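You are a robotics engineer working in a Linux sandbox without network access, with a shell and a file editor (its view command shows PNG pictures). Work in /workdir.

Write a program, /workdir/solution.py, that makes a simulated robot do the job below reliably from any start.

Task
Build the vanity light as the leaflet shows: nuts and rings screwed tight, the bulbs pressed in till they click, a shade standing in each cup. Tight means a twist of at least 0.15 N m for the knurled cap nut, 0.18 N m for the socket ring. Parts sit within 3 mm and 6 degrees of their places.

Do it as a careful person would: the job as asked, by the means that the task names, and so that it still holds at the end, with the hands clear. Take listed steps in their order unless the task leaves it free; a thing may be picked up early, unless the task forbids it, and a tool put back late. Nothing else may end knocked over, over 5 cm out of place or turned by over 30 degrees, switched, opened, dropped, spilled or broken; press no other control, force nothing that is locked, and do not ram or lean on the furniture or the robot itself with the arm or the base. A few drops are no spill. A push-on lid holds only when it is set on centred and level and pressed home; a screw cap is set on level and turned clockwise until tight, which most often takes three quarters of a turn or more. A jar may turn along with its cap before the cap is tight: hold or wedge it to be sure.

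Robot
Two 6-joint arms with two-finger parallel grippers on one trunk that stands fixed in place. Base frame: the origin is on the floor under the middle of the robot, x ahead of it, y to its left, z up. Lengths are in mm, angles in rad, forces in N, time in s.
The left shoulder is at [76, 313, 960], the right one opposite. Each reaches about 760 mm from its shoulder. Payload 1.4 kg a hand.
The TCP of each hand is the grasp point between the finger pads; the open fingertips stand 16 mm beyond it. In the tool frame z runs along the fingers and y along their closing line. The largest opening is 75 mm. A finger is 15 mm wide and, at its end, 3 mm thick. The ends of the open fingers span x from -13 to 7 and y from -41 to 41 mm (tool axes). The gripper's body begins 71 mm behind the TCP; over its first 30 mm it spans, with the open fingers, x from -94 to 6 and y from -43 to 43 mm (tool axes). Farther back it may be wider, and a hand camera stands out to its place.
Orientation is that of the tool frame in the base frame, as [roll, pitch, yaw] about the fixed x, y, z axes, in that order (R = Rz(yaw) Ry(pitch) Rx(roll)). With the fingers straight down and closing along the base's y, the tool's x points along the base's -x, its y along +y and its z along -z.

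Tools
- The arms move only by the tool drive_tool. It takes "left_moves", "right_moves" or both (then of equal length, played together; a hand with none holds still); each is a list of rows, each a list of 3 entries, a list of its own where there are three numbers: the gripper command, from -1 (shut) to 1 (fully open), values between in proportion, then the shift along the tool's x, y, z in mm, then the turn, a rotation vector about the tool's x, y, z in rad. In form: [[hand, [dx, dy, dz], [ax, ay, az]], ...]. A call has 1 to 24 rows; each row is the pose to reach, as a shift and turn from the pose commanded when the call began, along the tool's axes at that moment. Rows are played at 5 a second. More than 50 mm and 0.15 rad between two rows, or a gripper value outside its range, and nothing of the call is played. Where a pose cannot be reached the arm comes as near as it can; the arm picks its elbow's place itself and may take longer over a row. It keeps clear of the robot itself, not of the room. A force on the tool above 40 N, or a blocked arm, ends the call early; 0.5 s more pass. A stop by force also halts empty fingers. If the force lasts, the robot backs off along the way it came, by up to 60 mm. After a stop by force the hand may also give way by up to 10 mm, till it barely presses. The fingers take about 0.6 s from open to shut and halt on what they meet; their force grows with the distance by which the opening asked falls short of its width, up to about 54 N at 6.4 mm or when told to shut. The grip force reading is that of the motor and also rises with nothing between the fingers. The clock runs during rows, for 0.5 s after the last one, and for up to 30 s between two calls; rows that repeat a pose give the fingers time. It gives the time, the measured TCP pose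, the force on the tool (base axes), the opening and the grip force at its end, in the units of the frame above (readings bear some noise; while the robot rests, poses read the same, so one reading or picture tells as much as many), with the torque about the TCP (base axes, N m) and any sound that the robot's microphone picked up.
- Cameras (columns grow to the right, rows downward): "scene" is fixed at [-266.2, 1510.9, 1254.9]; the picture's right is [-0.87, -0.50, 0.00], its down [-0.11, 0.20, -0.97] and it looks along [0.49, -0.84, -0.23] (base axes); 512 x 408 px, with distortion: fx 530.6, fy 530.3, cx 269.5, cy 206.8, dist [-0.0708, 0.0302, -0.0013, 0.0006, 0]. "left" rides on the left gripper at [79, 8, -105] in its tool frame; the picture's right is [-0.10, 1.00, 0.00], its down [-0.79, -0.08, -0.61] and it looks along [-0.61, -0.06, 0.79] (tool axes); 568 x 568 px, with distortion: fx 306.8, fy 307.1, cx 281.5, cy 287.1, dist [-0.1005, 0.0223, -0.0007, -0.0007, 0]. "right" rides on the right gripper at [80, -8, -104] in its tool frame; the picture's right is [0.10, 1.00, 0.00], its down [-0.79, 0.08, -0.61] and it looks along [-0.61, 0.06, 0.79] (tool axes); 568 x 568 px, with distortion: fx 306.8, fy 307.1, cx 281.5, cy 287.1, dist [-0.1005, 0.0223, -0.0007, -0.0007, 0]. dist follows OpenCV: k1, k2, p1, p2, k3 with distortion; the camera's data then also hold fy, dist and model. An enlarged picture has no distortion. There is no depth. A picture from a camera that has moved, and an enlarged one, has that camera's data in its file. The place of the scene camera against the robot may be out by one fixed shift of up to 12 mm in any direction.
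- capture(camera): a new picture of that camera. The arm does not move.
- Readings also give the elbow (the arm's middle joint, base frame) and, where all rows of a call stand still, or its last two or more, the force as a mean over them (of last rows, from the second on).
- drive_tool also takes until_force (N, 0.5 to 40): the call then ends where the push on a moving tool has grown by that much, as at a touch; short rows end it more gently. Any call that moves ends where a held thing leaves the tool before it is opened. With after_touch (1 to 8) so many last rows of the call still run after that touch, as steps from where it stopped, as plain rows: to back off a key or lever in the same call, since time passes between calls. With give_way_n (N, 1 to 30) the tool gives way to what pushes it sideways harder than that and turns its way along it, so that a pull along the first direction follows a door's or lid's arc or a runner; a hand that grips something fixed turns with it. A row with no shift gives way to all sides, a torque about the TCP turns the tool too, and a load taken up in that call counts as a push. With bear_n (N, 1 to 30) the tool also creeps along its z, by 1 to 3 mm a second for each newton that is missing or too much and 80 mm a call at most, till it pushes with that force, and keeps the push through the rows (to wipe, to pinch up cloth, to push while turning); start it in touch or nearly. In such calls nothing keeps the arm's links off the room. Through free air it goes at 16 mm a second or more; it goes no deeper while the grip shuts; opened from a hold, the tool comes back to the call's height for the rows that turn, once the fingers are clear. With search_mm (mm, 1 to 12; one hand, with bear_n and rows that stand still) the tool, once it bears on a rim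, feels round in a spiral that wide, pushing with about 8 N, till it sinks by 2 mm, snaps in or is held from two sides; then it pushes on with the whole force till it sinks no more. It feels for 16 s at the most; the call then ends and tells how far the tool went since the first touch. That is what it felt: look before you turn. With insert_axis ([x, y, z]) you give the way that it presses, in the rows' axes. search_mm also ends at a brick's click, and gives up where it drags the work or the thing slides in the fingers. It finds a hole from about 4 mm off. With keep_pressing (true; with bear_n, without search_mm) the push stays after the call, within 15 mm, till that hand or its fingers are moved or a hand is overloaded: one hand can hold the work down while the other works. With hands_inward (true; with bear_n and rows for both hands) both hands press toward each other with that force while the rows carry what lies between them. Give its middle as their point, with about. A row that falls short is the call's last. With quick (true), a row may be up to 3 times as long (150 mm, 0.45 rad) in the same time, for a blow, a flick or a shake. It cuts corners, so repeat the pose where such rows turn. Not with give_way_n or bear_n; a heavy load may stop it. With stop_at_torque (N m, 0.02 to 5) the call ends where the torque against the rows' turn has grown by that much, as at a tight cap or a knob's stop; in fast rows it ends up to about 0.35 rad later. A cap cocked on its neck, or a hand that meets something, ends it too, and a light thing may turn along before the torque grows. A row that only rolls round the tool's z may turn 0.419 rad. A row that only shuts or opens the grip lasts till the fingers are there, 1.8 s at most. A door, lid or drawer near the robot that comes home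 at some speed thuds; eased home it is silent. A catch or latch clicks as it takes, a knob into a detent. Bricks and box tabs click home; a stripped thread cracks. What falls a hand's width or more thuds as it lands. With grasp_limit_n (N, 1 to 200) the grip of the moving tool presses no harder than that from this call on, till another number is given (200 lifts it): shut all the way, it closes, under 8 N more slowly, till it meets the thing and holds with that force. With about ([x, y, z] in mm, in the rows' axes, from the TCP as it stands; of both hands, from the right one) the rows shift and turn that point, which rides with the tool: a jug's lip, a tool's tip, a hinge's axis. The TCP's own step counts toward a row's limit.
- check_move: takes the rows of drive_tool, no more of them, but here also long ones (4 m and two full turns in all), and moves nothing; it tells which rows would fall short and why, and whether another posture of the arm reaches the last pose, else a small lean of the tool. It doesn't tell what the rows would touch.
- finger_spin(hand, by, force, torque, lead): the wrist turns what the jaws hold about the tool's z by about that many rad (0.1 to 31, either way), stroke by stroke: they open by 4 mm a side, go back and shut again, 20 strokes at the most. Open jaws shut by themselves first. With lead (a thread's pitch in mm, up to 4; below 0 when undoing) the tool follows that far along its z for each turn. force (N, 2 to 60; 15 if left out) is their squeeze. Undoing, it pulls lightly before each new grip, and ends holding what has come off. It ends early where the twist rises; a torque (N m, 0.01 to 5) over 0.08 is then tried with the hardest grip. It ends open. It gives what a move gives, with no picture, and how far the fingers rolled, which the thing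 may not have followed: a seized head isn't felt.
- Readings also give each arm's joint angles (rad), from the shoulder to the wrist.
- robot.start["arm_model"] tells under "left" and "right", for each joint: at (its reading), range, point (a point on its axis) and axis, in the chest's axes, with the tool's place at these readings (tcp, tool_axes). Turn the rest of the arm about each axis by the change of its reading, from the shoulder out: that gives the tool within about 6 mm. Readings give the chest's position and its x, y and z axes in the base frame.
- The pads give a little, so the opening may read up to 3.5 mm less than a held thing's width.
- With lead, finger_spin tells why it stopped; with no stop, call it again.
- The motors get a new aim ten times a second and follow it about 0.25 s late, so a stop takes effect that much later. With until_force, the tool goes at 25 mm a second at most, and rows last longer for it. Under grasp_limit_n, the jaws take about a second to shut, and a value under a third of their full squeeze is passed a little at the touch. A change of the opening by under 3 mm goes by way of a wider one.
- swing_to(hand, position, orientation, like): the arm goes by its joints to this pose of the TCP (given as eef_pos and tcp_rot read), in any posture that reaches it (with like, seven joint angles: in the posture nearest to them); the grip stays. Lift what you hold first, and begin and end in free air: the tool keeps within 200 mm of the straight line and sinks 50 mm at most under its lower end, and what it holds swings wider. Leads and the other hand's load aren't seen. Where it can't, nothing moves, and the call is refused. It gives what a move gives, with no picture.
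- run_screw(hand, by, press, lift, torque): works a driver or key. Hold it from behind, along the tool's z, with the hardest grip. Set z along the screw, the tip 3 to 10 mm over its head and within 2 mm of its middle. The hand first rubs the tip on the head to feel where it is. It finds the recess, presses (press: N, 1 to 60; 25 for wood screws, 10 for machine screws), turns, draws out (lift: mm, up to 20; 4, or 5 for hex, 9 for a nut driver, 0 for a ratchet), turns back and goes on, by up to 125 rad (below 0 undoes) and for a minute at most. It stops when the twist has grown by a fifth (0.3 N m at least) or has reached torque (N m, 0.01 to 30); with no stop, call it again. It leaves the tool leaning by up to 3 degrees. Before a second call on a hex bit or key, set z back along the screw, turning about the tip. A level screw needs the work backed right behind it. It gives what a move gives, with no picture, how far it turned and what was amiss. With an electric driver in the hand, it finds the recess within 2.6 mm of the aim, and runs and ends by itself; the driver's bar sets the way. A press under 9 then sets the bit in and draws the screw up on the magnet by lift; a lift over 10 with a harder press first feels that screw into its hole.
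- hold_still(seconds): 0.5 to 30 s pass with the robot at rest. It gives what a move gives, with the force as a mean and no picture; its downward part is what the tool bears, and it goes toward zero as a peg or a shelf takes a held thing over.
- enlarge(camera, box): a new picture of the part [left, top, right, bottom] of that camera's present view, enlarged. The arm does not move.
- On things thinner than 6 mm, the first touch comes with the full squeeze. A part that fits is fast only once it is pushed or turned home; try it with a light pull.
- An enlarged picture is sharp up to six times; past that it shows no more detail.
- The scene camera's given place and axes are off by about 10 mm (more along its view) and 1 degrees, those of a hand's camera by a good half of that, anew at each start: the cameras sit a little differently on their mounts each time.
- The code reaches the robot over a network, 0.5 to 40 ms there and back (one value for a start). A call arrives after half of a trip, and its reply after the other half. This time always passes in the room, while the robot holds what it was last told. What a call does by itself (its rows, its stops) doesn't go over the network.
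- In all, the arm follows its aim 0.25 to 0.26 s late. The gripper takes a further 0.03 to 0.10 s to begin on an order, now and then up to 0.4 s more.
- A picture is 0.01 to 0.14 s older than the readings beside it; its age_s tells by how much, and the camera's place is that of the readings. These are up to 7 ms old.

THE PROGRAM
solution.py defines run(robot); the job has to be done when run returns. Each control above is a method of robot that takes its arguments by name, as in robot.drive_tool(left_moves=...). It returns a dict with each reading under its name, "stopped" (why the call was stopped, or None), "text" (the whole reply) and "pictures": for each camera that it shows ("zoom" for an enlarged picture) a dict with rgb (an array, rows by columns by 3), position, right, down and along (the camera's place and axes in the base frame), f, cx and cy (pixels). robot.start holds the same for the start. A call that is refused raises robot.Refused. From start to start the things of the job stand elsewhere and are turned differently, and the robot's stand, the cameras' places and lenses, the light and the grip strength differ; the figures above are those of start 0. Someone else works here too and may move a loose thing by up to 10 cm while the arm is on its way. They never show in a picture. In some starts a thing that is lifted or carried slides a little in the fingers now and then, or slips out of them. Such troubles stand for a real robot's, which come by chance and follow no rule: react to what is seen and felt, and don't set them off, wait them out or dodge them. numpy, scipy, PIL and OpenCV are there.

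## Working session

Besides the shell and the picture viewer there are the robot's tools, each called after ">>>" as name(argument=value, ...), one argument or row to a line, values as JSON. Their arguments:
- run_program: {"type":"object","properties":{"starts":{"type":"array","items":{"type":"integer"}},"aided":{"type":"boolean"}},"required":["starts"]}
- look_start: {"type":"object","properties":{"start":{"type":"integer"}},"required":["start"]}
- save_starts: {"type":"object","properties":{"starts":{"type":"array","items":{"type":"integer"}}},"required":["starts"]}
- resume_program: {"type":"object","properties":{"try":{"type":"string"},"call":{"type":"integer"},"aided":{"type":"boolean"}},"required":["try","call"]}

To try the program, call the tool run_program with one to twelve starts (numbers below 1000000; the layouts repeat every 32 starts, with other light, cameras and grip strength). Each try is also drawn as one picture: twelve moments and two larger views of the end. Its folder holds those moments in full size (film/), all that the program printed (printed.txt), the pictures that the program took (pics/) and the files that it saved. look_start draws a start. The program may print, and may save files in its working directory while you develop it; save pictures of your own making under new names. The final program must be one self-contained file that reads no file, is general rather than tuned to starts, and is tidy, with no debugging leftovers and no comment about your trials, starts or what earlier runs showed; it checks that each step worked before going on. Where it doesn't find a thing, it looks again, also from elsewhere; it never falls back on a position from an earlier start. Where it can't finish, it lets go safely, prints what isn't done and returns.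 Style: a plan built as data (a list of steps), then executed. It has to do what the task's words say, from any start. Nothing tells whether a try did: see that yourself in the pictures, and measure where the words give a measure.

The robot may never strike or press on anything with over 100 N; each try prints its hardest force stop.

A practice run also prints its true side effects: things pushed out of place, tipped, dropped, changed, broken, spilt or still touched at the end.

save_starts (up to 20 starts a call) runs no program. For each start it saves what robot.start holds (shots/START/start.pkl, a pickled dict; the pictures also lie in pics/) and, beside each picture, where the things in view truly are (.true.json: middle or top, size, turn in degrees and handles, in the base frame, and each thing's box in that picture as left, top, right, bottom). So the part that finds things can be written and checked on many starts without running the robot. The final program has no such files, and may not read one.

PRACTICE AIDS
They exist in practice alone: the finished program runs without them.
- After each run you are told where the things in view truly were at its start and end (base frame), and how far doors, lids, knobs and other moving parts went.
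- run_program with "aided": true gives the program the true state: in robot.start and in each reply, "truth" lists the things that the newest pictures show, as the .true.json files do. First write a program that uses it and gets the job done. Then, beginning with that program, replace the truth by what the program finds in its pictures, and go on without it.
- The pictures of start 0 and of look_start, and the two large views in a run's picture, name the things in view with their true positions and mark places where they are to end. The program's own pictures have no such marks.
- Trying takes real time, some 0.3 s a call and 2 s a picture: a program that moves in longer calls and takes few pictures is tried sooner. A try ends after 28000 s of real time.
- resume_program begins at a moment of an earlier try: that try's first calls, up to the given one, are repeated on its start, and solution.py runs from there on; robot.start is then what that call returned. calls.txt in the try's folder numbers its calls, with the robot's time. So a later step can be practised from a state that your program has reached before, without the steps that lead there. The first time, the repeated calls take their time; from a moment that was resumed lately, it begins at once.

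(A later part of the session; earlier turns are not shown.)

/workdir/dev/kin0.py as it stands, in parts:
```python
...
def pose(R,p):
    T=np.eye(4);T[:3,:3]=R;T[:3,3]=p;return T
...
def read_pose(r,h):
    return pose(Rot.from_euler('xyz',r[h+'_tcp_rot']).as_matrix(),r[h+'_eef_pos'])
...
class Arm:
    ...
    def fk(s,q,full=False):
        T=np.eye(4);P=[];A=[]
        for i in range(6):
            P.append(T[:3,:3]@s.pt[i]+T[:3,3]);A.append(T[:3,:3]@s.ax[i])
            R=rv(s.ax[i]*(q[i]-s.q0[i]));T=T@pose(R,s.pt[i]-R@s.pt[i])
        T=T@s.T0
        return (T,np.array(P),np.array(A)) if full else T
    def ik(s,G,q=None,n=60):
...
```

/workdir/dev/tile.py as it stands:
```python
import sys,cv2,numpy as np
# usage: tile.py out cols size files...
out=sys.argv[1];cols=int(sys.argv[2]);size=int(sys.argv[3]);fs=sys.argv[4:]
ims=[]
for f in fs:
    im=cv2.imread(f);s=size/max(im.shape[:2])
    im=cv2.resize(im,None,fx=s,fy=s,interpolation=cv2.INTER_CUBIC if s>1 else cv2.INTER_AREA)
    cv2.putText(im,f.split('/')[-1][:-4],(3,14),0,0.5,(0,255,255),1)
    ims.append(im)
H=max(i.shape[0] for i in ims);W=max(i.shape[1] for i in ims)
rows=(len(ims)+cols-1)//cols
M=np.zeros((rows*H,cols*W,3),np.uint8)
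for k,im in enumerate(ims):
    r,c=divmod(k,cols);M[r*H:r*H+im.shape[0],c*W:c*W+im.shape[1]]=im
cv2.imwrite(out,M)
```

```bash
cd /workdir; ls runs/004_start9/pics | grep png | tr '\n' ' '; python3 dev/tile.py view/m.png 4 480 $(ls runs/004_start9/pics/*left.png | sed -n 2,17p); cat > dev/t2.py <<'E'
import pickle,sys
sys.path.insert(0,'dev')
from kin0 import *
np.set_printoptions(precision=3,suppress=True,linewidth=160)
log=pickle.load(open('runs/004_start9/log.pkl','rb'))
s=log[0][2];arms={h:Arm(s,h) for h in ('left','right')};last={h:np.array(s[h+'_joint angles'])[J] for h in arms}
for n,k,r in log:
    if n=='swing_to':
        h=k['hand'];a=arms[h];q=np.array(r[h+'_joint angles'])[J]
        G=pose(Rot.from_euler('xyz',k['orientation']).as_matrix(),k['position'])
        qc,e=a.ik(G,q)
        T=a.fk(q);Tr=read_pose(r,h)
        print(h[0],'move',(qc-last[h]).round(2),'lag mrad',((qc-q)*1000).round(0),'fk',(T[:3,3]-Tr[:3,3]).round(1));last[h]=q
E
python3 dev/t2.py
```

```text
000_left.png 000_right.png 000_scene.png 002_left.png 007_left.png 013_left.png 015_left.png 017_left.png 019_left.png 021_left.png 023_left.png 026_left.png 028_left.png 030_left.png 033_left.png 035_left.png 038_left.png 041_right.png 046_right.png 048_right.png 051_right.png 053_right.png 055_right.png 057_right.png 059_right.png 062_right.png 064_right.png 067_right.png 069_right.png 071_right.png l move [ 0.77  0.64 -0.74  0.1  -0.01  0.41] lag mrad [-16.  11. -18.  24.   7.  28.] fk [-0.   0.1 -0.6]
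l move [-0.02  0.01 -0.02  0.02  0.01  0.03] lag mrad [ -2.  11. -14.  14.   7.   9.] fk [ 0.3  0.1 -0. ]
l move [ 0.15 -0.11  0.43 -0.83 -0.01  0.07] lag mrad [ -5. -38.  11. -78.  -3.  13.] fk [ 0.  -0.2  0.2]
l move [ 0.13  0.16 -0.26 -0.18  0.02  0.05] lag mrad [ -9.  21. -17. -21.  12.  13.] fk [-0.1  0.1 -1. ]
l move [-0.08  0.1  -0.17  0.14 -0.36 -0.46] lag mrad [ -1.  28. -23.  34. -52. -54.] fk [-0.  -0.2 -0.4]
l move [ 0.14  0.04 -0.05  0.06  0.68  0.9 ] lag mrad [ -6.  23. -16.  16.  66.  70.] fk [-0.3 -0.7  0.2]
l move [-0.23 -0.11  0.16  0.05 -0.3  -0.39] lag mrad [ 23. -37.   8.  11. -58. -55.] fk [-0.3 -0.6 -0.2]
l move [ 0.1   0.   -0.05  0.1   0.35  0.63] lag mrad [ -3.   5. -15.  20.  44.  62.] fk [-0.4 -0.4 -0.6]
l move [-0.03 -0.   -0.05  0.51 -0.38 -1.79] lag mrad [ -6.  -5. -10.  18. -21. -69.] fk [ 0.1 -0.5  0.1]
l move [ 0.12 -0.    0.09 -0.    0.32 -0.28] lag mrad [ -5.   3.  16. -11.  57. -33.] fk [-0.   0.  -0.4]
l move [-0.25 -0.08  0.05 -0.07 -0.11  2.67] lag mrad [ -1. -30.  13. -11. -13.  65.] fk [-0.2 -0.2  0.1]
l move [-0.22 -0.04  0.13 -0.69 -0.18 -1.29] lag mrad [  6. -32.  19. -43. -23. -75.] fk [0.3 0.3 0.1]
l move [ 0.02 -0.02 -0.02  0.41 -0.02 -0.05] lag mrad [  2. -16. -18.  52. -10.   3.] fk [-0.1 -0.  -0.3]
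l move [ 0.12 -0.15  0.21  0.13 -0.01 -0.14] lag mrad [ -7. -29.  15.   9.  -5. -24.] fk [-0.1 -0.2 -0.3]
l move [-0.73 -0.52  0.24  0.28 -0.01 -0.4 ] lag mrad [ -1.  -1.  11.  20.  -9. -27.] fk [ 0.2 -0.3  0.2]
r move [ 0.91  0.64 -0.74  0.1  -0.01  0.55] lag mrad [-15.  15. -31.  30.   9.  31.] fk [ 0.  -0.  -0.1]
r move [ 0.13 -0.11  0.41 -0.81 -0.01  0.09] lag mrad [ -6. -39.  15. -74.  -5.  15.] fk [0.1 0.3 0.1]
r move [ 0.13  0.16 -0.25 -0.18  0.02  0.06] lag mrad [ -9.  21. -15. -13.   7.  15.] fk [ 0.1 -0.3 -0.2]
r move [-0.08  0.1  -0.17  0.15 -0.36 -0.46] lag mrad [  1.  33. -32.  40. -48. -58.] fk [ 0.3 -0.8  0.4]
r move [ 0.14  0.05 -0.06  0.06  0.69  0.9 ] lag mrad [ -5.  26. -22.  14.  63.  73.] fk [ 0.1 -0.2  0.1]
r move [-0.23 -0.1   0.16  0.04 -0.3  -0.39] lag mrad [ 24. -36.   6.   9. -58. -56.] fk [-0.2 -0.2 -0.7]
r move [ 0.1   0.   -0.05  0.1   0.35  0.62] lag mrad [ -0.  16. -17.  23.  46.  66.] fk [ 0.3  0.1 -0. ]
r move [-0.03  0.01 -0.05  0.52 -0.38 -1.78] lag mrad [ -5.  12. -16.  19. -22. -72.] fk [-0.  -0.4 -0.4]
r move [ 0.12  0.02  0.08 -0.    0.32 -0.28] lag mrad [ -5.   3.   6. -10.  57. -35.] fk [-0.2 -0.1 -0.2]
r move [-0.25 -0.09  0.04 -0.07 -0.11  2.67] lag mrad [ -2. -29.  10.  -7. -11.  66.] fk [0.  0.1 0.2]
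r move [-0.22 -0.04  0.13 -0.68 -0.18 -1.28] lag mrad [  4. -34.  15. -41. -25. -77.] fk [ 0.2 -0.2  0.2]
r move [ 0.02 -0.02 -0.02  0.42 -0.02 -0.06] lag mrad [  5. -18. -14.  46. -12.   4.] fk [-0.1 -0.8 -0.1]
r move [ 0.13 -0.15  0.22  0.12 -0.02 -0.14] lag mrad [ -3. -27.  13.   5.  -3. -23.] fk [ 0.3 -0.1 -0.2]
r move [-0.72 -0.52  0.24  0.27 -0.   -0.39] lag mrad [ -2.   2.  10.  14. -10. -26.] fk [ 0.4 -0.3 -0.2]
```

View /workdir/view/m.png

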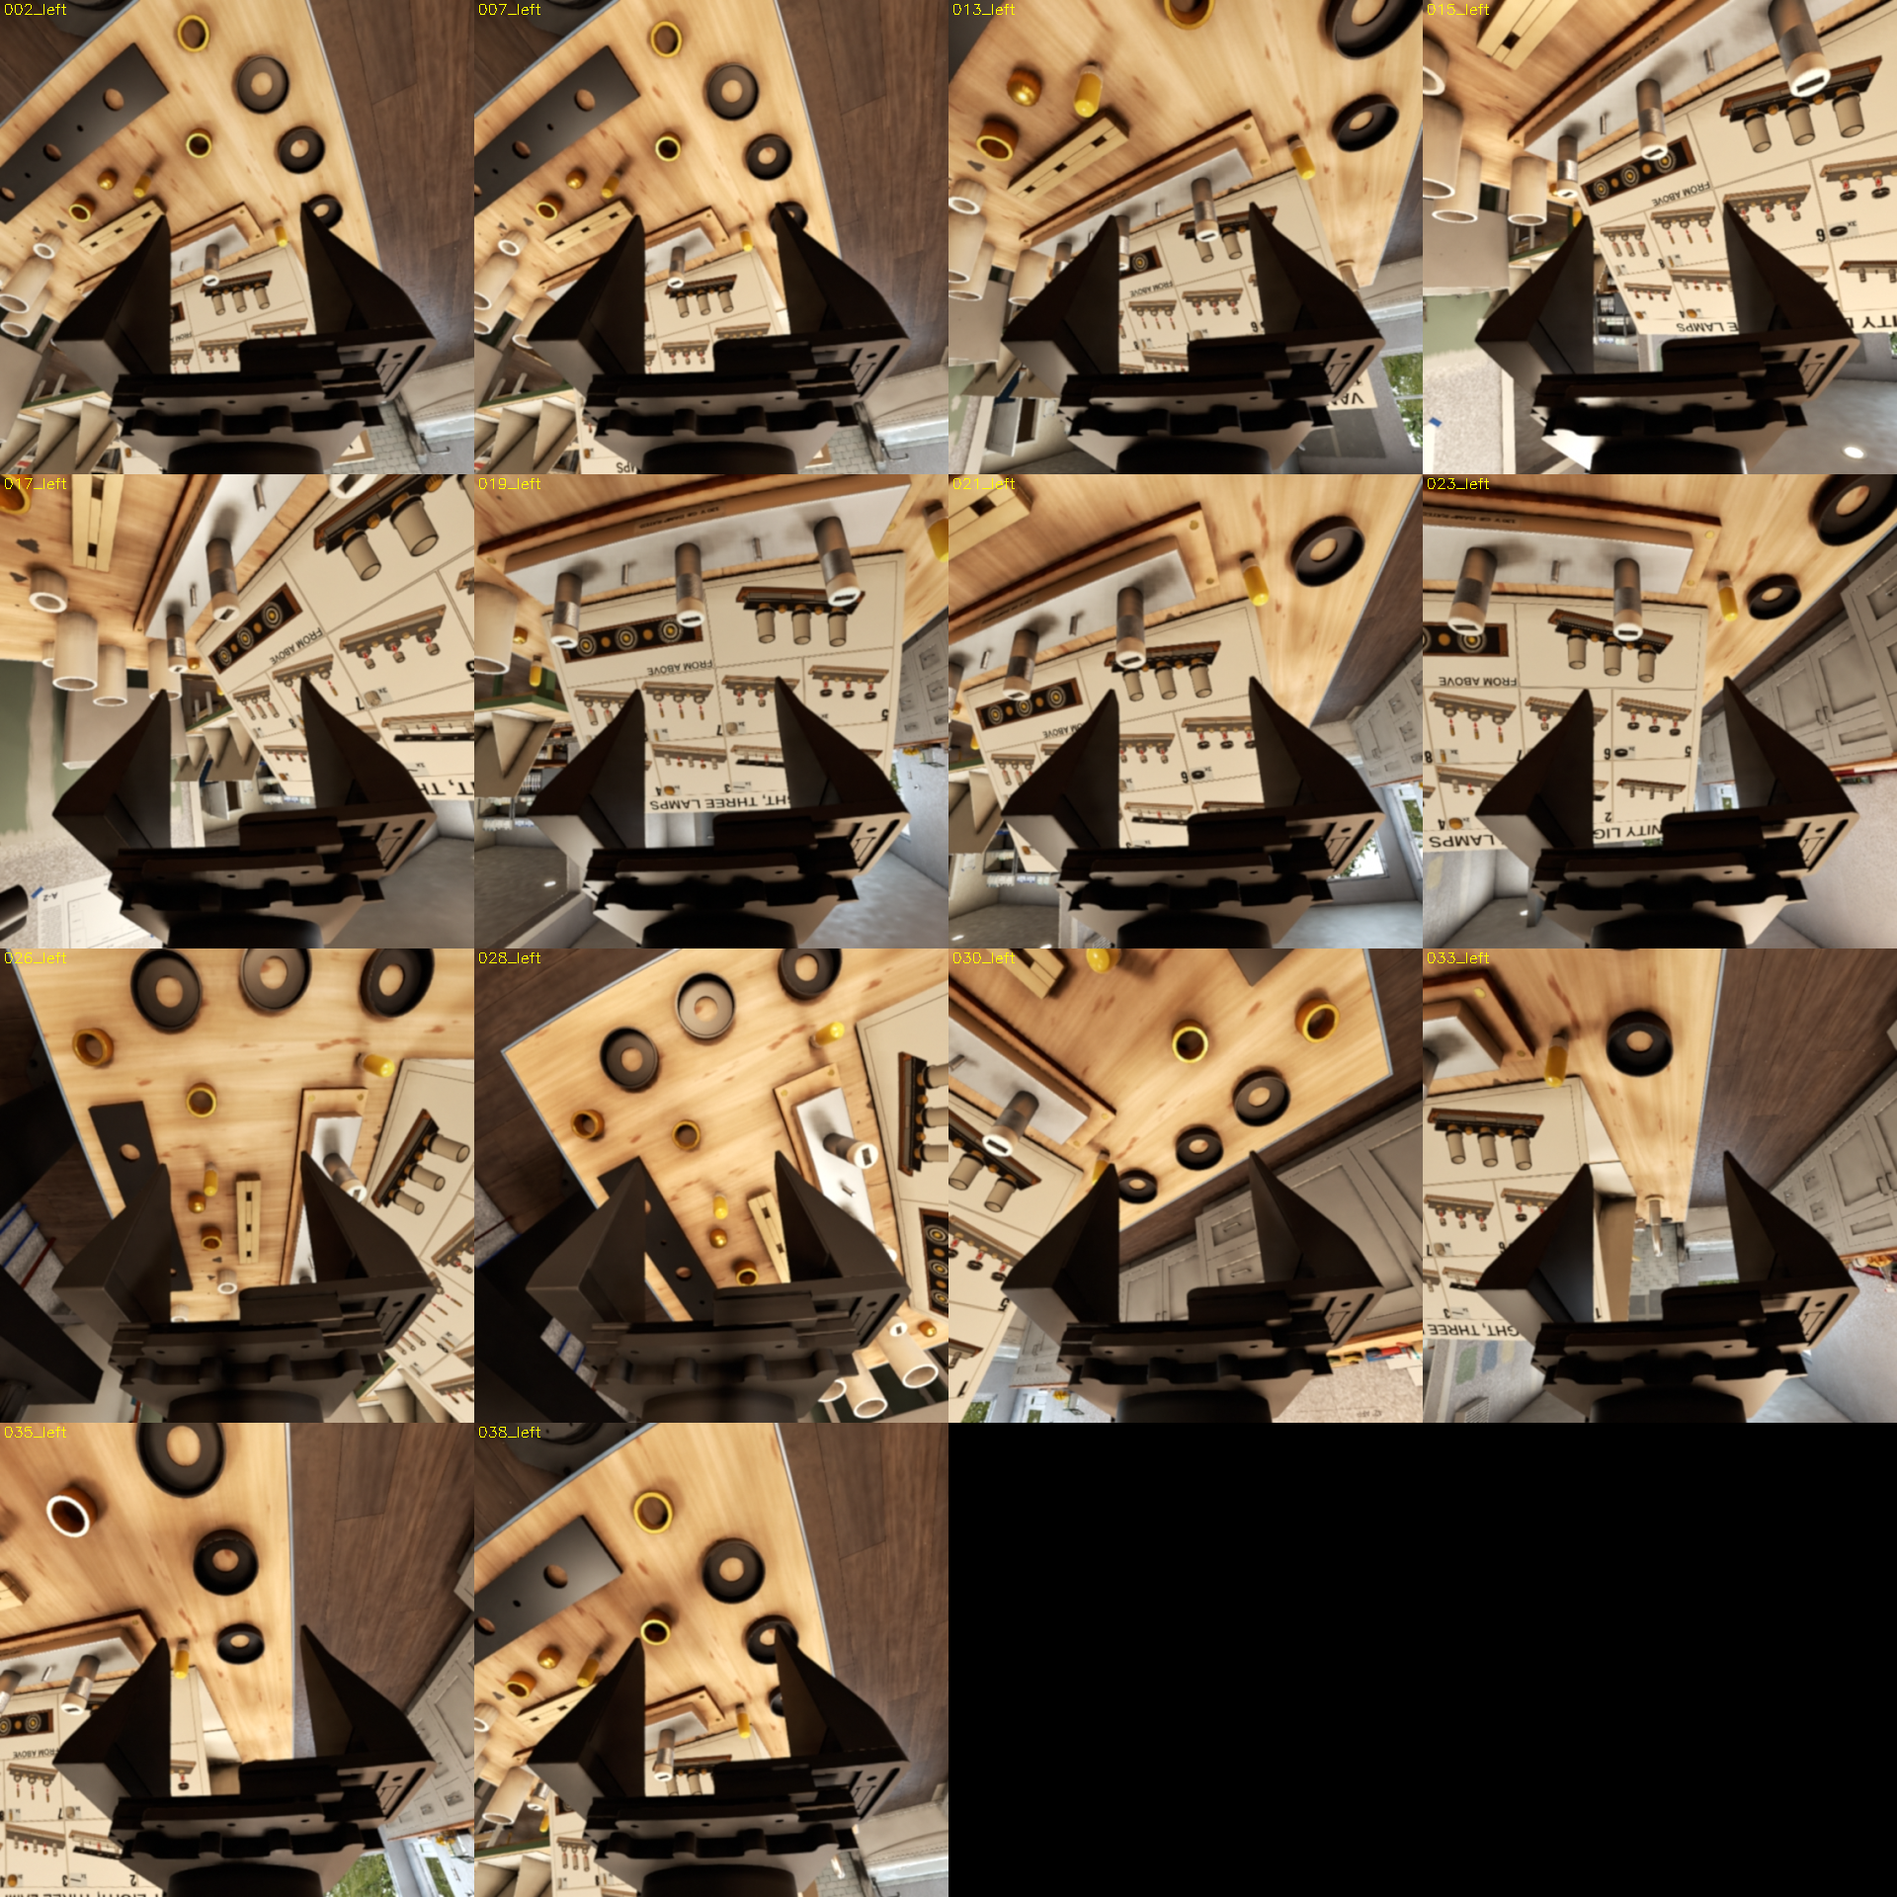

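```bash
cd /workdir; cat > dev/kin.py <<'E'
import numpy as np
from scipy.spatial.transform import Rotation as Rot
def rv(v): return Rot.from_rotvec(v).as_matrix()
def rvec(R): return Rot.from_matrix(R).as_rotvec()
def pose(R,p):
    T=np.eye(4);T[:3,:3]=R;T[:3,3]=p;return T
def inv(T): return pose(T[:3,:3].T,-T[:3,:3].T@T[:3,3])
def tool_R(az,tilt):
    return rv([0,0,az])@rv([0,-tilt,0])@np.diag([-1.,1,-1])
def read_pose(r,h):
    return pose(Rot.from_euler('xyz',r[h+'_tcp_rot']).as_matrix(),r[h+'_eef_pos'])
J=[0,1,3,4,5,6]
# canonical joints: yaw about +z, three pitches about +y, wrist swing about +x, roll about +z
HOME=np.array([0,0,np.pi/2,np.pi/2,np.pi/2,0])
PT=np.array([[60,0,919],[80,0,960],[80,0,1224],[325,0,1284],[325,0,1210],[325,0,1210.]])
AX=np.array([[0,0,1],[0,1,0],[0,1,0],[0,1,0],[1,0,0],[0,0,1.]])
TH=pose(np.diag([-1.,1,-1]),[281,0,1043.7])
SG={'left':np.array([-1,1,1,1,1,1.]),'right':np.array([1,1,1,1,-1,-1.])}
Y0={'left':300.,'right':-300.}
def canon(r,h): return (np.array(r[h+'_joint angles'])[J]-HOME)*SG[h]
def fk(h,q,full=False):
    T=pose(np.eye(3),[0,Y0[h],0]);P=[];A=[]
    for i in range(6):
        P.append(T[:3,:3]@PT[i]+T[:3,3]);A.append(T[:3,:3]@AX[i])
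        R=rv(AX[i]*q[i]);T=T@pose(R,PT[i]-R@PT[i])
    T=T@TH
    return (T,np.array(P),np.array(A)) if full else T
def jac(h,q):
    T,P,A=fk(h,q,True)
    return np.vstack([np.cross(A,T[:3,3]-P).T,A.T])
def ik(h,T):
    R=T[:3,:3];W=T[:3,3]-R@[44,0,166.3]-[60,Y0[h],960]
    q1=np.arctan2(W[1],W[0]);M=rv([0,0,-q1])@R@TH[:3,:3]
    # M = Ry(p) Rx(q5) Rz(q6)
    q5=-np.arcsin(M[1,2]);p=np.arctan2(M[0,2],M[2,2]);q6=np.arctan2(M[1,0],M[1,1])
    x=np.hypot(W[0],W[1])-20+74*np.sin(p);z=W[2]+74*np.cos(p)
    a,b=264.,np.hypot(245,60);c=(x*x+z*z-a*a-b*b)/(2*a*b)
    if abs(c)>1: return None
    e=np.arccos(c);q2=np.arctan2(x,z)-np.arctan2(b*np.sin(e),a+b*np.cos(e))
    q3=e-np.arctan2(245,60)
    return np.array([q1,q2,q3,p-q2-q3,q5,q6])
E
cat > dev/t3.py <<'E'
import pickle,sys
sys.path.insert(0,'dev')
from kin import *
np.set_printoptions(precision=3,suppress=True,linewidth=160)
log=pickle.load(open('runs/004_start9/log.pkl','rb'))
E=[]
for n,k,r in log:
    if n=='swing_to':
        h=k['hand'];q=canon(r,h);T=read_pose(r,h)
        E.append(np.r_[(ik(h,T)-q)*1000,T[:3,:3].T@(fk(h,q)[:3,3]-T[:3,3])])
print(np.mean(E,0),np.std(E,0))
E
python3 dev/t3.py
cat dev/kin.py > solution.py; cat >> solution.py <<'E'
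import pickle,time,os
def run(robot):
    log=[]
    h='left'
    T=pose(tool_R(-0.4,0.6),[520,100,950]);q0=ik(h,T)
    r=robot.swing_to(hand=h,position=T[:3,3].tolist(),orientation=Rot.from_matrix(T[:3,:3]).as_euler('xyz').tolist())
    st={'T':T}
    def go(qs,tag):
        rows=[]
        for q in qs:
            D=inv(st['T'])@fk(h,q);rows.append([1,D[:3,3].tolist(),rvec(D[:3,:3]).tolist()])
        r=robot.drive_tool(left_moves=rows);st['T']=fk(h,qs[-1]);log.append((tag,qs[-1],r))
    log.append(('swing',q0,r))
    for s in (0.5,0.5,1,2,4):
        log.append(('hold',q0,robot.hold_still(seconds=s)))
    u=np.array([1,1,-1,2,2,2])*0.005
    for k in list(range(1,13))+list(range(11,-13,-1))+list(range(-11,1)):
        go([q0+u*k],'step')
    for s in (0.5,1,4):
        log.append(('hold',q0,robot.hold_still(seconds=s)))
    for n in (4,8,16):
        for sg in (1,-1):
            qa=log[-1][1];qb=q0+sg*u*12
            go([qa+(qb-qa)*(i+1)/n for i in range(n)],'ramp%d'%n)
            for s in (0.5,2): log.append(('hold',qb,robot.hold_still(seconds=s)))
    pickle.dump(log,open('log.pkl','wb'))
E
```

```text
[ 0.112 -0.182  0.338 -0.383 -0.366 -0.168  0.036  0.006 -0.01 ] [0.56  1.173 1.679 1.717 0.711 0.852 0.292 0.268 0.261]
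```

>>> run_program(
  starts=[9],
)

```text
start 9: the program ran to its end; ended at 89 s after 75 calls; force stops 0; side effects: none; picture: runs/005_start9/film.png
truly, at the start (base frame, mm): cover bar middle [369.0, -19.0, 744.0], turned -88.0 degrees; stem sleeve middle [362.0, 201.0, 750.0], turned 179.0 degrees; shade cup middle [435.0, 238.0, 748.0], turned 87.0 degrees; opal shade middle [489.0, -228.0, 782.0], turned -6.0 degrees; stem sleeve middle [454.0, 146.0, 750.0], turned -116.0 degrees; shade cup middle [523.0, 249.0, 748.0], turned -82.0 degrees; opal shade middle [536.0, -304.0, 782.0], turned 120.0 degrees; stem sleeve middle [447.0, -51.0, 750.0], turned -29.0 degrees; shade cup middle [627.0, 245.0, 748.0], turned 92.0 degrees; opal shade middle [613.0, -264.0, 782.0], turned -86.0 degrees; knurled cap nut middle [433.0, 13.0, 749.0], turned 116.0 degrees; knurled cap nut middle [680.0, -300.0, 749.0], turned -47.0 degrees; socket ring middle [458.0, -308.0, 753.0], turned 3.0 degrees; capsule bulb middle [456.0, 64.0, 766.0], turned -91.0 degrees; socket ring middle [463.0, -155.0, 753.0], turned 8.0 degrees; capsule bulb middle [614.0, 179.0, 766.0], turned -80.0 degrees
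truly, at the end (base frame, mm): cover bar middle [369.0, -19.0, 744.0], turned -88.0 degrees; stem sleeve middle [362.0, 201.0, 750.0], turned 179.0 degrees; shade cup middle [435.0, 238.0, 748.0], turned 87.0 degrees; opal shade middle [489.0, -228.0, 782.0], turned -6.0 degrees; stem sleeve middle [454.0, 146.0, 750.0], turned -116.0 degrees; opal shade middle [536.0, -304.0, 782.0], turned 120.0 degrees; stem sleeve middle [447.0, -51.0, 750.0], turned -29.0 degrees; shade cup middle [627.0, 245.0, 748.0], turned 92.0 degrees; opal shade middle [613.0, -264.0, 782.0], turned -86.0 degrees; knurled cap nut middle [433.0, 13.0, 749.0], turned 116.0 degrees; knurled cap nut middle [680.0, -300.0, 749.0], turned -47.0 degrees; socket ring middle [458.0, -308.0, 753.0], turned 3.0 degrees; capsule bulb middle [456.0, 64.0, 766.0], turned -91.0 degrees; socket ring middle [463.0, -155.0, 753.0], turned 8.0 degrees; capsule bulb middle [614.0, 179.0, 766.0], turned -80.0 degrees; socket ring middle [366.0, -256.0, 753.0], turned 119.0 degrees
```

```bash
cd /workdir; cat > dev/t4.py <<'E'
import pickle,sys,glob
sys.path.insert(0,'dev')
from kin import *
np.set_printoptions(precision=0,suppress=True,linewidth=160)
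log=pickle.load(open(sorted(glob.glob('runs/*/log.pkl'))[-1],'rb'))
h='left';q0=log[0][1]
f=lambda v,p=0:' '.join('%*.*f'%(4+p,p,x) for x in v)
for tag,qc,r in log:
    q=ik(h,read_pose(r,h));w=np.r_[np.array(r[h+'_contact_force'])/1000,r[h+'_wrist_torque']]
    print('%-6s%5.1f'%(tag,r['t']),'c',f([(qc-q0)[0]*1000]),'q',f((q-q0)*1000),'lag',f((qc-q)*1000),'tau',f(jac(h,q).T@w,2))
E
python3 dev/t4.py
```

```text
swing   1.4 c    0 q  -14  -19   21   27   -8  -23 lag   14   19  -21  -27    8   23 tau  -0.80   0.80   1.90   1.46  -0.27   0.06
hold    2.4 c    0 q   -3  -19   20    9   -9   -7 lag    3   19  -20   -9    9    7 tau  -0.12   0.28   1.05   0.90  -0.04  -0.04
hold    3.4 c    0 q   -3  -18   19    9   -7   -6 lag    3   18  -19   -9    7    6 tau   0.16   0.12   1.07   1.00   0.02  -0.02
hold    4.9 c    0 q   -3  -18   19    9   -8   -6 lag    3   18  -19   -9    8    6 tau   0.02   0.28   1.18   1.01  -0.02  -0.05
hold    7.4 c    0 q   -3  -19   21    7   -8   -6 lag    3   19  -21   -7    8    6 tau   0.15   0.47   1.37   1.12   0.05  -0.07
hold   11.9 c    0 q   -3  -18   19    7   -7   -6 lag    3   18  -19   -7    7    6 tau  -0.09   0.23   1.06   0.93  -0.04  -0.02
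step   12.6 c    5 q    0  -14   10    9   -4   -3 lag    5   19  -15    1   14   13 tau   0.09   0.96   2.35   1.76   0.00  -0.12
step   13.3 c   10 q    6  -12    7   11    7    8 lag    4   22  -17    9   13   12 tau  -0.63   0.97   2.02   1.43  -0.24  -0.03
step   14.1 c   15 q    7   -6    5   14   22   21 lag    8   21  -20   16    8    9 tau   0.30   1.11   2.56   1.86   0.06  -0.08
step   14.8 c   20 q   16   -3   -2   26   23   30 lag    4   23  -18   14   17   10 tau  -0.01   1.02   2.59   1.94  -0.02  -0.05
step   15.5 c   25 q   17    1   -7   30   42   38 lag    8   24  -18   20    8   12 tau   0.21   0.52   1.61   1.25   0.02  -0.05
step   16.2 c   30 q   24    6   -7   38   50   50 lag    6   24  -23   22   10   10 tau   0.12   0.99   2.41   1.81   0.01  -0.06
step   16.9 c   35 q   26    9   -7   47   61   61 lag    9   26  -28   23    9    9 tau  -0.05   1.21   2.52   1.77  -0.07  -0.05
step   17.7 c   40 q   37   17  -16   60   64   70 lag    3   23  -24   20   16   10 tau   0.04   0.47   2.04   1.69   0.00  -0.08
step   18.5 c   45 q   40   23  -24   70   78   81 lag    5   22  -21   20   12    9 tau  -0.16   0.78   2.32   1.82  -0.07  -0.09
step   19.2 c   50 q   45   31  -38   89   87   90 lag    5   19  -12   11   13   10 tau  -0.12   1.41   2.76   1.94  -0.10  -0.06
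step   19.9 c   55 q   50   33  -36   91   96   98 lag    5   22  -19   19   14   12 tau  -0.19   0.98   2.36   1.77  -0.09  -0.03
step   20.7 c   60 q   56   39  -42  102  107  108 lag    4   21  -18   18   13   12 tau   0.06   0.51   1.90   1.57  -0.03  -0.12
step   21.4 c   55 q   55   40  -45  108  108  109 lag    0   15  -10    2    2    1 tau   0.47   1.08   2.56   1.94   0.17  -0.12
step   22.1 c   50 q   52   40  -45  108  105  106 lag   -2   10   -5   -8   -5   -6 tau   0.06   1.00   1.85   1.30   0.00  -0.01
step   22.8 c   45 q   51   39  -44  105  100   98 lag   -6    6   -1  -15  -10   -8 tau   0.05  -0.15  -0.08   0.04   0.02   0.04
step   23.6 c   40 q   46   38  -43   92   88   92 lag   -6    2    3  -12   -8  -12 tau   0.10  -0.43  -0.59  -0.32   0.07   0.05
step   24.4 c   35 q   40   38  -43   90   78   79 lag   -5   -3    8  -20   -8   -9 tau   0.08  -0.37  -0.60  -0.35   0.11   0.01
step   25.1 c   30 q   35   38  -44   81   68   72 lag   -5   -8   14  -21   -8  -12 tau   0.34  -0.33  -0.92  -0.70   0.16   0.03
step   25.8 c   25 q   28   37  -36   70   63   61 lag   -3  -12   11  -20  -13  -11 tau   0.38   0.11  -0.62  -0.64   0.14   0.03
step   26.5 c   20 q   26   38  -35   58   50   51 lag   -6  -18   15  -18  -10  -11 tau   0.91  -1.05  -2.03  -1.40   0.34  -0.00
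step   27.2 c   15 q   21   37  -31   48   41   43 lag   -6  -22   16  -18  -11  -13 tau  -0.10  -1.22  -2.24  -1.53  -0.01   0.05
step   28.0 c   10 q   15   37  -25   38   31   32 lag   -5  -27   15  -18  -11  -12 tau   0.13  -0.90  -2.25  -1.69   0.08   0.02
step   28.7 c    5 q    8   35  -19   27   24   22 lag   -3  -30   14  -17  -14  -12 tau   0.18  -0.71  -2.10  -1.63   0.09   0.06
step   29.4 c    0 q    2   30  -13   19   15   11 lag   -2  -30   13  -19  -15  -11 tau   0.50  -0.85  -2.16  -1.62   0.19  -0.02
step   30.1 c   -5 q    1   29  -11   13    0    2 lag   -6  -34   16  -23  -10  -12 tau  -0.10   0.12  -1.11  -1.10  -0.04   0.03
step   30.9 c  -10 q   -6   15    2   -5   -9   -8 lag   -4  -25    8  -15  -11  -12 tau   0.35  -0.26  -1.70  -1.44   0.13   0.03
step   31.6 c  -15 q   -9   13    2  -11  -20  -19 lag   -6  -28   13  -19  -10  -11 tau   0.36  -0.86  -2.31  -1.76   0.17   0.01
step   32.3 c  -20 q  -17   10    6  -19  -25  -29 lag   -3  -30   14  -21  -15  -11 tau  -0.06  -0.21  -1.95  -1.72   0.02   0.04
step   33.0 c  -25 q  -19    5    7  -27  -40  -38 lag   -6  -30   18  -23  -10  -12 tau  -0.03  -0.73  -2.24  -1.71  -0.01   0.04
step   33.7 c  -30 q  -27   -2   18  -41  -44  -50 lag   -3  -28   12  -19  -16  -10 tau   0.53  -0.63  -2.26  -1.77   0.24   0.01
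step   34.5 c  -35 q  -29   -8   24  -53  -59  -59 lag   -6  -27   11  -17  -11  -11 tau   0.44  -0.79  -2.28  -1.70   0.22  -0.03
step   35.2 c  -40 q  -35  -10   27  -58  -68  -69 lag   -5  -30   13  -22  -12  -11 tau   0.65  -0.42  -1.70  -1.35   0.26  -0.00
step   36.0 c  -45 q  -40  -18   33  -75  -80  -78 lag   -5  -27   12  -15  -10  -12 tau   0.50  -0.53  -2.05  -1.61   0.23  -0.03
step   36.7 c  -50 q  -45  -18   35  -77  -87  -90 lag   -5  -32   15  -23  -13  -10 tau   0.30  -0.30  -1.39  -1.11   0.12   0.01
step   37.4 c  -55 q  -50  -27   43  -92  -97  -97 lag   -5  -28   12  -18  -13  -13 tau   0.66  -0.57  -2.08  -1.61   0.28  -0.06
step   38.2 c  -60 q  -55  -27   44  -95 -107 -110 lag   -5  -33   16  -25  -13  -10 tau   0.34  -0.12  -1.30  -1.09   0.16  -0.01
step   38.9 c  -55 q  -54  -26   44  -95 -108 -111 lag   -1  -29   11  -15   -2    1 tau   0.38  -0.47  -1.59  -1.21   0.19  -0.09
step   39.6 c  -50 q  -52  -27   44  -95 -106 -109 lag    2  -23    6   -5    6    9 tau   0.53   0.15  -0.73  -0.73   0.15  -0.13
step   40.3 c  -45 q  -51  -26   42  -93 -100  -99 lag    6  -19    3    3   10    9 tau   0.11   0.39  -0.20  -0.38   0.02  -0.11
step   41.0 c  -40 q  -45  -26   44  -95  -93  -91 lag    5  -14   -4   15   13   11 tau  -0.28   0.44  -0.10  -0.32  -0.10  -0.03
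step   41.8 c  -35 q  -41  -27   44  -84  -83  -82 lag    6   -8   -9   14   13   12 tau  -0.15   0.40   0.61   0.32  -0.09  -0.08
step   42.5 c  -30 q  -36  -26   42  -77  -72  -73 lag    6   -4  -12   17   12   13 tau   0.06   0.61   1.08   0.70   0.01  -0.10
step   43.2 c  -25 q  -30  -26   43  -68  -61  -61 lag    5    1  -18   18   11   11 tau  -0.56   0.92   1.78   1.18  -0.25   0.04
step   43.9 c  -20 q  -26  -25   33  -53  -50  -51 lag    6    5  -13   13   10   11 tau  -0.07   1.41   2.30   1.44  -0.03  -0.03
step   44.6 c  -15 q  -21  -25   34  -50  -41  -42 lag    6   10  -19   20   11   12 tau  -0.35   1.31   2.29   1.48  -0.14   0.00
step   45.4 c  -10 q  -14  -24   31  -39  -35  -30 lag    4   14  -21   19   15   10 tau  -0.49   1.06   2.37   1.67  -0.15  -0.01
step   46.1 c   -5 q  -12  -22   15  -23  -21  -21 lag    7   17  -10   13   11   11 tau  -0.23   0.43   1.50   1.17  -0.13  -0.05
step   46.8 c    0 q   -6  -19   16  -17  -10  -12 lag    6   19  -16   17   10   12 tau  -0.37   0.38   1.63   1.31  -0.16   0.01
hold   47.8 c    0 q   -6  -19   16  -17   -8  -10 lag    6   19  -16   17    8   10 tau  -0.20   0.31   1.44   1.18  -0.08  -0.05
hold   49.3 c    0 q   -6  -19   15  -17   -8  -10 lag    6   19  -15   17    8   10 tau  -0.20   0.29   1.35   1.09  -0.10  -0.06
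hold   53.9 c    0 q   -6  -18   13  -15   -7   -8 lag    6   18  -13   15    7    8 tau   0.13   0.38   1.20   0.91   0.01  -0.08
ramp4  55.2 c   60 q   55   38  -41   99  105  104 lag    5   22  -19   21   15   16 tau   0.48   1.06   2.59   1.96   0.10  -0.09
hold   56.2 c   60 q   55   40  -43  107  113  109 lag    5   20  -17   13    7   11 tau   0.16   0.93   2.33   1.76   0.02  -0.10
hold   58.7 c   60 q   56   39  -41  104  112  108 lag    4   21  -19   16    8   12 tau  -0.29   0.68   2.03   1.59  -0.14  -0.07
ramp4  60.0 c  -60 q  -57  -35   43  -95 -101  -99 lag   -3  -25   17  -25  -19  -21 tau   0.13  -0.39  -1.89  -1.51   0.11  -0.05
hold   61.0 c  -60 q  -57  -35   43 -102 -112 -112 lag   -3  -25   17  -18   -8   -8 tau   0.49  -0.22  -1.74  -1.47   0.22  -0.04
hold   63.5 c  -60 q  -57  -35   45 -103 -112 -112 lag   -3  -25   15  -17   -8   -8 tau   0.22  -0.53  -1.63  -1.17   0.10   0.03
ramp8  65.8 c   60 q   57   35  -33   98  106  107 lag    3   25  -27   22   14   13 tau   0.16   0.84   2.30   1.77  -0.02  -0.11
hold   66.8 c   60 q   57   37  -40  107  113  112 lag    3   23  -20   13    7    8 tau  -0.09   1.42   2.49   1.66  -0.08  -0.10
hold   69.3 c   60 q   57   38  -42  108  112  112 lag    3   22  -18   12    8    8 tau   0.18   0.55   1.99   1.63   0.04  -0.10
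ramp8  71.4 c  -60 q  -56  -30   42  -95 -107 -105 lag   -4  -30   18  -25  -13  -15 tau  -0.13  -0.93  -2.30  -1.66   0.01   0.07
hold   72.4 c  -60 q  -55  -32   44 -100 -112 -113 lag   -5  -28   16  -20   -8   -7 tau   0.37  -0.92  -2.21  -1.58   0.16  -0.01
hold   74.9 c  -60 q  -56  -32   44 -101 -112 -112 lag   -4  -28   16  -19   -8   -8 tau  -0.21  -0.51  -1.82  -1.40  -0.03   0.02
ramp16 78.6 c   60 q   53   36  -37  101  107  110 lag    7   24  -23   19   13   10 tau  -0.31   1.16   2.41   1.72  -0.16  -0.05
hold   79.7 c   60 q   54   38  -41  109  108  112 lag    6   22  -19   11   12    8 tau  -0.28   0.96   2.33   1.77  -0.16  -0.03
hold   82.2 c   60 q   54   37  -40  107  109  113 lag    6   23  -20   13   11    7 tau   0.16   0.86   2.11   1.58   0.02  -0.11
ramp16 85.9 c  -60 q  -56  -33   51 -105 -104 -105 lag   -4  -27    9  -15  -16  -15 tau   0.03  -0.40  -1.84  -1.45   0.05   0.01
hold   86.9 c  -60 q  -56  -33   50 -107 -109 -112 lag   -4  -27   10  -13  -11   -8 tau   0.44  -0.27  -1.71  -1.40   0.17  -0.01
hold   89.4 c  -60 q  -56  -34   52 -107 -109 -112 lag   -4  -26    8  -13  -11   -8 tau   0.01  -0.32  -1.63  -1.28   0.04   0.05
```

```bash
cd /workdir; cat dev/kin.py > solution.py; cat >> solution.py <<'E'
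import pickle,time,os,cv2
def proj(p,X):
    d=np.array(X)-p['position'];v=np.array([d@p['right'],d@p['down'],d@p['along']])
    return cv2.projectPoints(v[None],np.zeros(3),np.zeros(3),np.array([[p['f'],0,p['cx']],[0,p['fy'],p['cy']],[0,0,1]]),np.array(p['dist']))[0].ravel()
def run(robot):
    t0=time.time()
    p=robot.start['pictures']['scene'];tr=robot.start['truth'];log=[]
    bar=np.array(tr[0]['centre']);pts=[('base',bar+[230,y,50]) for y in (-140,-75,0,75,140)]+[('rack',bar+[150,0,0]),('barl',bar+[0,130,0]),('barr',bar+[0,-130,0]),('bar',bar)]
    seen={}
    for t in tr[1:]:
        seen.setdefault(t['name'],[]).append(t)
    for n,ts in seen.items():
        ts.sort(key=lambda t:np.linalg.norm(t['centre']-p['position']))
        for t in ts[:2 if 'bulb' in n else 1]: pts.append((n,t['centre']))
    for n,X in pts:
        u,v=proj(p,X);u=float(np.clip(u,43,468));v=float(np.clip(v,35,372))
        r=robot.enlarge(camera='scene',box=[u-42,v-34,u+42,v+34]);log.append((n,X,r['pictures']['zoom']))
    pickle.dump((robot.start,log),open('log.pkl','wb'))
    print(time.strftime('%X',time.localtime(t0)),time.strftime('%X'))
E
```

```text
(no output)
```

>>> run_program(
  starts=[2,8,15,14],
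  aided=true,
)

```text
start 2: the program ran to its end; ended at 1 s after 16 calls; force stops 0; side effects: none; picture: runs/006_start2/film.png
truly, at the start (base frame, mm): cover bar middle [311.0, -72.0, 744.0], turned -90.0 degrees; stem sleeve middle [464.0, 122.0, 750.0], turned -61.0 degrees; shade cup middle [336.0, 181.0, 748.0], turned -73.0 degrees; opal shade middle [354.0, -361.0, 782.0], turned 110.0 degrees; stem sleeve middle [423.0, 180.0, 750.0], turned 51.0 degrees; shade cup middle [490.0, 229.0, 748.0], turned 176.0 degrees; opal shade middle [405.0, -282.0, 782.0], turned 171.0 degrees; stem sleeve middle [397.0, -34.0, 750.0], turned -32.0 degrees; shade cup middle [557.0, 145.0, 748.0], turned -96.0 degrees; opal shade middle [692.0, -353.0, 782.0], turned 151.0 degrees; knurled cap nut middle [379.0, 59.0, 749.0], turned 126.0 degrees; knurled cap nut middle [510.0, -293.0, 749.0], turned 124.0 degrees; socket ring middle [455.0, -187.0, 753.0], turned 102.0 degrees; capsule bulb middle [344.0, -298.0, 766.0], turned -115.0 degrees; socket ring middle [390.0, -199.0, 753.0], turned -172.0 degrees; capsule bulb middle [297.0, -300.0, 766.0], turned -137.0 degrees
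truly, at the end (base frame, mm): cover bar middle [311.0, -72.0, 744.0], turned -90.0 degrees; stem sleeve middle [464.0, 122.0, 750.0], turned -61.0 degrees; shade cup middle [336.0, 181.0, 748.0], turned -73.0 degrees; opal shade middle [354.0, -361.0, 782.0], turned 110.0 degrees; stem sleeve middle [423.0, 180.0, 750.0], turned 51.0 degrees; shade cup middle [490.0, 229.0, 748.0], turned 176.0 degrees; opal shade middle [405.0, -282.0, 782.0], turned 171.0 degrees; stem sleeve middle [397.0, -34.0, 750.0], turned -32.0 degrees; shade cup middle [557.0, 145.0, 748.0], turned -96.0 degrees; opal shade middle [692.0, -353.0, 782.0], turned 151.0 degrees; knurled cap nut middle [379.0, 59.0, 749.0], turned 126.0 degrees; knurled cap nut middle [510.0, -293.0, 749.0], turned 124.0 degrees; socket ring middle [455.0, -187.0, 753.0], turned 102.0 degrees; capsule bulb middle [344.0, -298.0, 766.0], turned -115.0 degrees; socket ring middle [390.0, -199.0, 753.0], turned -172.0 degrees; capsule bulb middle [297.0, -300.0, 766.0], turned -137.0 degrees
05:51:39 05:51:54

start 8: the program ran to its end; ended at 0 s after 16 calls; force stops 0; side effects: none; picture: runs/006_start8/film.png
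truly, at the start (base frame, mm): cover bar middle [319.0, -30.0, 744.0], turned -86.0 degrees; stem sleeve middle [511.0, 263.0, 750.0], turned 60.0 degrees; shade cup middle [330.0, 230.0, 748.0], turned 49.0 degrees; opal shade middle [455.0, -335.0, 782.0], turned -35.0 degrees; stem sleeve middle [405.0, 131.0, 750.0], turned -62.0 degrees; shade cup middle [425.0, 254.0, 748.0], turned -152.0 degrees; opal shade middle [308.0, -327.0, 782.0], turned 154.0 degrees; stem sleeve middle [409.0, 69.0, 750.0], turned -72.0 degrees; shade cup middle [636.0, 227.0, 748.0], turned -55.0 degrees; opal shade middle [587.0, -340.0, 782.0], turned -130.0 degrees; knurled cap nut middle [462.0, 185.0, 749.0], turned -70.0 degrees; knurled cap nut middle [386.0, -256.0, 749.0], turned -162.0 degrees; socket ring middle [381.0, -318.0, 753.0], turned -40.0 degrees; capsule bulb middle [475.0, 72.0, 748.0], turned 157.0 degrees; socket ring middle [304.0, -256.0, 753.0], turned 33.0 degrees; capsule bulb middle [449.0, -141.0, 766.0], turned -162.0 degrees
truly, at the end (base frame, mm): cover bar middle [319.0, -30.0, 744.0], turned -86.0 degrees; stem sleeve middle [511.0, 263.0, 750.0], turned 60.0 degrees; shade cup middle [330.0, 230.0, 748.0], turned 49.0 degrees; opal shade middle [455.0, -335.0, 782.0], turned -35.0 degrees; stem sleeve middle [405.0, 131.0, 750.0], turned -62.0 degrees; shade cup middle [425.0, 254.0, 748.0], turned -152.0 degrees; opal shade middle [308.0, -327.0, 782.0], turned 154.0 degrees; stem sleeve middle [409.0, 69.0, 750.0], turned -72.0 degrees; shade cup middle [636.0, 227.0, 748.0], turned -55.0 degrees; opal shade middle [587.0, -340.0, 782.0], turned -130.0 degrees; knurled cap nut middle [462.0, 185.0, 749.0], turned -70.0 degrees;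 knurled cap nut middle [386.0, -256.0, 749.0], turned -162.0 degrees; socket ring middle [381.0, -318.0, 753.0], turned -40.0 degrees; capsule bulb middle [475.0, 72.0, 748.0], turned 157.0 degrees; socket ring middle [304.0, -256.0, 753.0], turned 33.0 degrees; capsule bulb middle [449.0, -141.0, 766.0], turned -162.0 degrees
05:51:37 05:51:50

start 15: the program ran to its end; ended at 0 s after 16 calls; force stops 0; side effects: none; picture: runs/006_start15/film.png
truly, at the start (base frame, mm): cover bar middle [323.0, 12.0, 744.0], turned -88.0 degrees; stem sleeve middle [421.0, 192.0, 750.0], turned 56.0 degrees; shade cup middle [322.0, 254.0, 748.0], turned 137.0 degrees; opal shade middle [485.0, -241.0, 782.0], turned 134.0 degrees; stem sleeve middle [395.0, 119.0, 750.0], turned 47.0 degrees; shade cup middle [424.0, 292.0, 748.0], turned -137.0 degrees; opal shade middle [599.0, -268.0, 782.0], turned -93.0 degrees; stem sleeve middle [498.0, 224.0, 750.0], turned 78.0 degrees; shade cup middle [621.0, 295.0, 748.0], turned -74.0 degrees; opal shade middle [569.0, -194.0, 782.0], turned -95.0 degrees; knurled cap nut middle [686.0, 300.0, 749.0], turned 71.0 degrees; knurled cap nut middle [539.0, -318.0, 749.0], turned 133.0 degrees; socket ring middle [417.0, -140.0, 753.0], turned 107.0 degrees; capsule bulb middle [490.0, -46.0, 754.0], turned 93.0 degrees; socket ring middle [304.0, -237.0, 753.0], turned 37.0 degrees; capsule bulb middle [457.0, 143.0, 766.0], turned 133.0 degrees
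truly, at the end (base frame, mm): cover bar middle [323.0, 12.0, 744.0], turned -88.0 degrees; stem sleeve middle [421.0, 192.0, 750.0], turned 56.0 degrees; shade cup middle [322.0, 254.0, 748.0], turned 137.0 degrees; opal shade middle [485.0, -241.0, 782.0], turned 134.0 degrees; stem sleeve middle [395.0, 119.0, 750.0], turned 47.0 degrees; shade cup middle [424.0, 292.0, 748.0], turned -137.0 degrees; opal shade middle [599.0, -268.0, 782.0], turned -93.0 degrees; stem sleeve middle [498.0, 224.0, 750.0], turned 78.0 degrees; shade cup middle [621.0, 295.0, 748.0], turned -74.0 degrees; opal shade middle [569.0, -194.0, 782.0], turned -95.0 degrees; knurled cap nut middle [686.0, 300.0, 749.0], turned 71.0 degrees; knurled cap nut middle [539.0, -318.0, 749.0], turned 133.0 degrees; socket ring middle [417.0, -140.0, 753.0], turned 107.0 degrees; capsule bulb middle [490.0, -46.0, 754.0], turned 93.0 degrees; socket ring middle [304.0, -237.0, 753.0], turned 37.0 degrees; capsule bulb middle [457.0, 143.0, 766.0], turned 133.0 degrees
05:51:37 05:51:51

start 14: the program ran to its end; ended at 0 s after 16 calls; force stops 0; side effects: none; picture: runs/006_start14/film.png
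truly, at the start (base frame, mm): cover bar middle [424.0, -3.0, 744.0], turned -90.0 degrees; stem sleeve middle [566.0, 180.0, 750.0], turned 12.0 degrees; shade cup middle [414.0, 260.0, 748.0], turned 41.0 degrees; opal shade middle [544.0, -197.0, 782.0], turned -22.0 degrees; stem sleeve middle [492.0, -124.0, 750.0], turned -36.0 degrees; shade cup middle [633.0, 252.0, 748.0], turned 169.0 degrees; opal shade middle [770.0, -302.0, 782.0], turned 87.0 degrees; stem sleeve middle [496.0, 73.0, 750.0], turned -99.0 degrees; shade cup middle [741.0, 241.0, 748.0], turned 120.0 degrees; opal shade middle [635.0, -258.0, 782.0], turned -13.0 degrees; knurled cap nut middle [490.0, 293.0, 749.0], turned -106.0 degrees; knurled cap nut middle [480.0, -260.0, 749.0], turned -109.0 degrees; socket ring middle [571.0, -333.0, 753.0], turned 11.0 degrees; capsule bulb middle [497.0, -49.0, 766.0], turned 142.0 degrees; socket ring middle [537.0, -279.0, 753.0], turned -13.0 degrees; capsule bulb middle [444.0, -329.0, 766.0], turned 115.0 degrees
truly, at the end (base frame, mm): cover bar middle [424.0, -3.0, 744.0], turned -90.0 degrees; stem sleeve middle [566.0, 180.0, 750.0], turned 12.0 degrees; shade cup middle [414.0, 260.0, 748.0], turned 41.0 degrees; opal shade middle [544.0, -197.0, 782.0], turned -22.0 degrees; stem sleeve middle [492.0, -124.0, 750.0], turned -36.0 degrees; shade cup middle [633.0, 252.0, 748.0], turned 169.0 degrees; opal shade middle [770.0, -302.0, 782.0], turned 87.0 degrees; stem sleeve middle [496.0, 73.0, 750.0], turned -99.0 degrees; shade cup middle [741.0, 241.0, 748.0], turned 120.0 degrees; opal shade middle [635.0, -258.0, 782.0], turned -13.0 degrees; knurled cap nut middle [490.0, 293.0, 749.0], turned -106.0 degrees; knurled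 cap nut middle [480.0, -260.0, 749.0], turned -109.0 degrees; socket ring middle [571.0, -333.0, 753.0], turned 11.0 degrees; capsule bulb middle [497.0, -49.0, 766.0], turned 142.0 degrees; socket ring middle [537.0, -279.0, 753.0], turned -13.0 degrees; capsule bulb middle [444.0, -329.0, 766.0], turned 115.0 degrees
05:51:38 05:51:51
```

```bash
cd /workdir; ls runs; python3 dev/tile.py view/m.png 4 500 runs/*start8/pics/*zoom.png
```

```text
002_start1
003_start9
004_start9
005_start9
006_start14
006_start15
006_start2
006_start8
```

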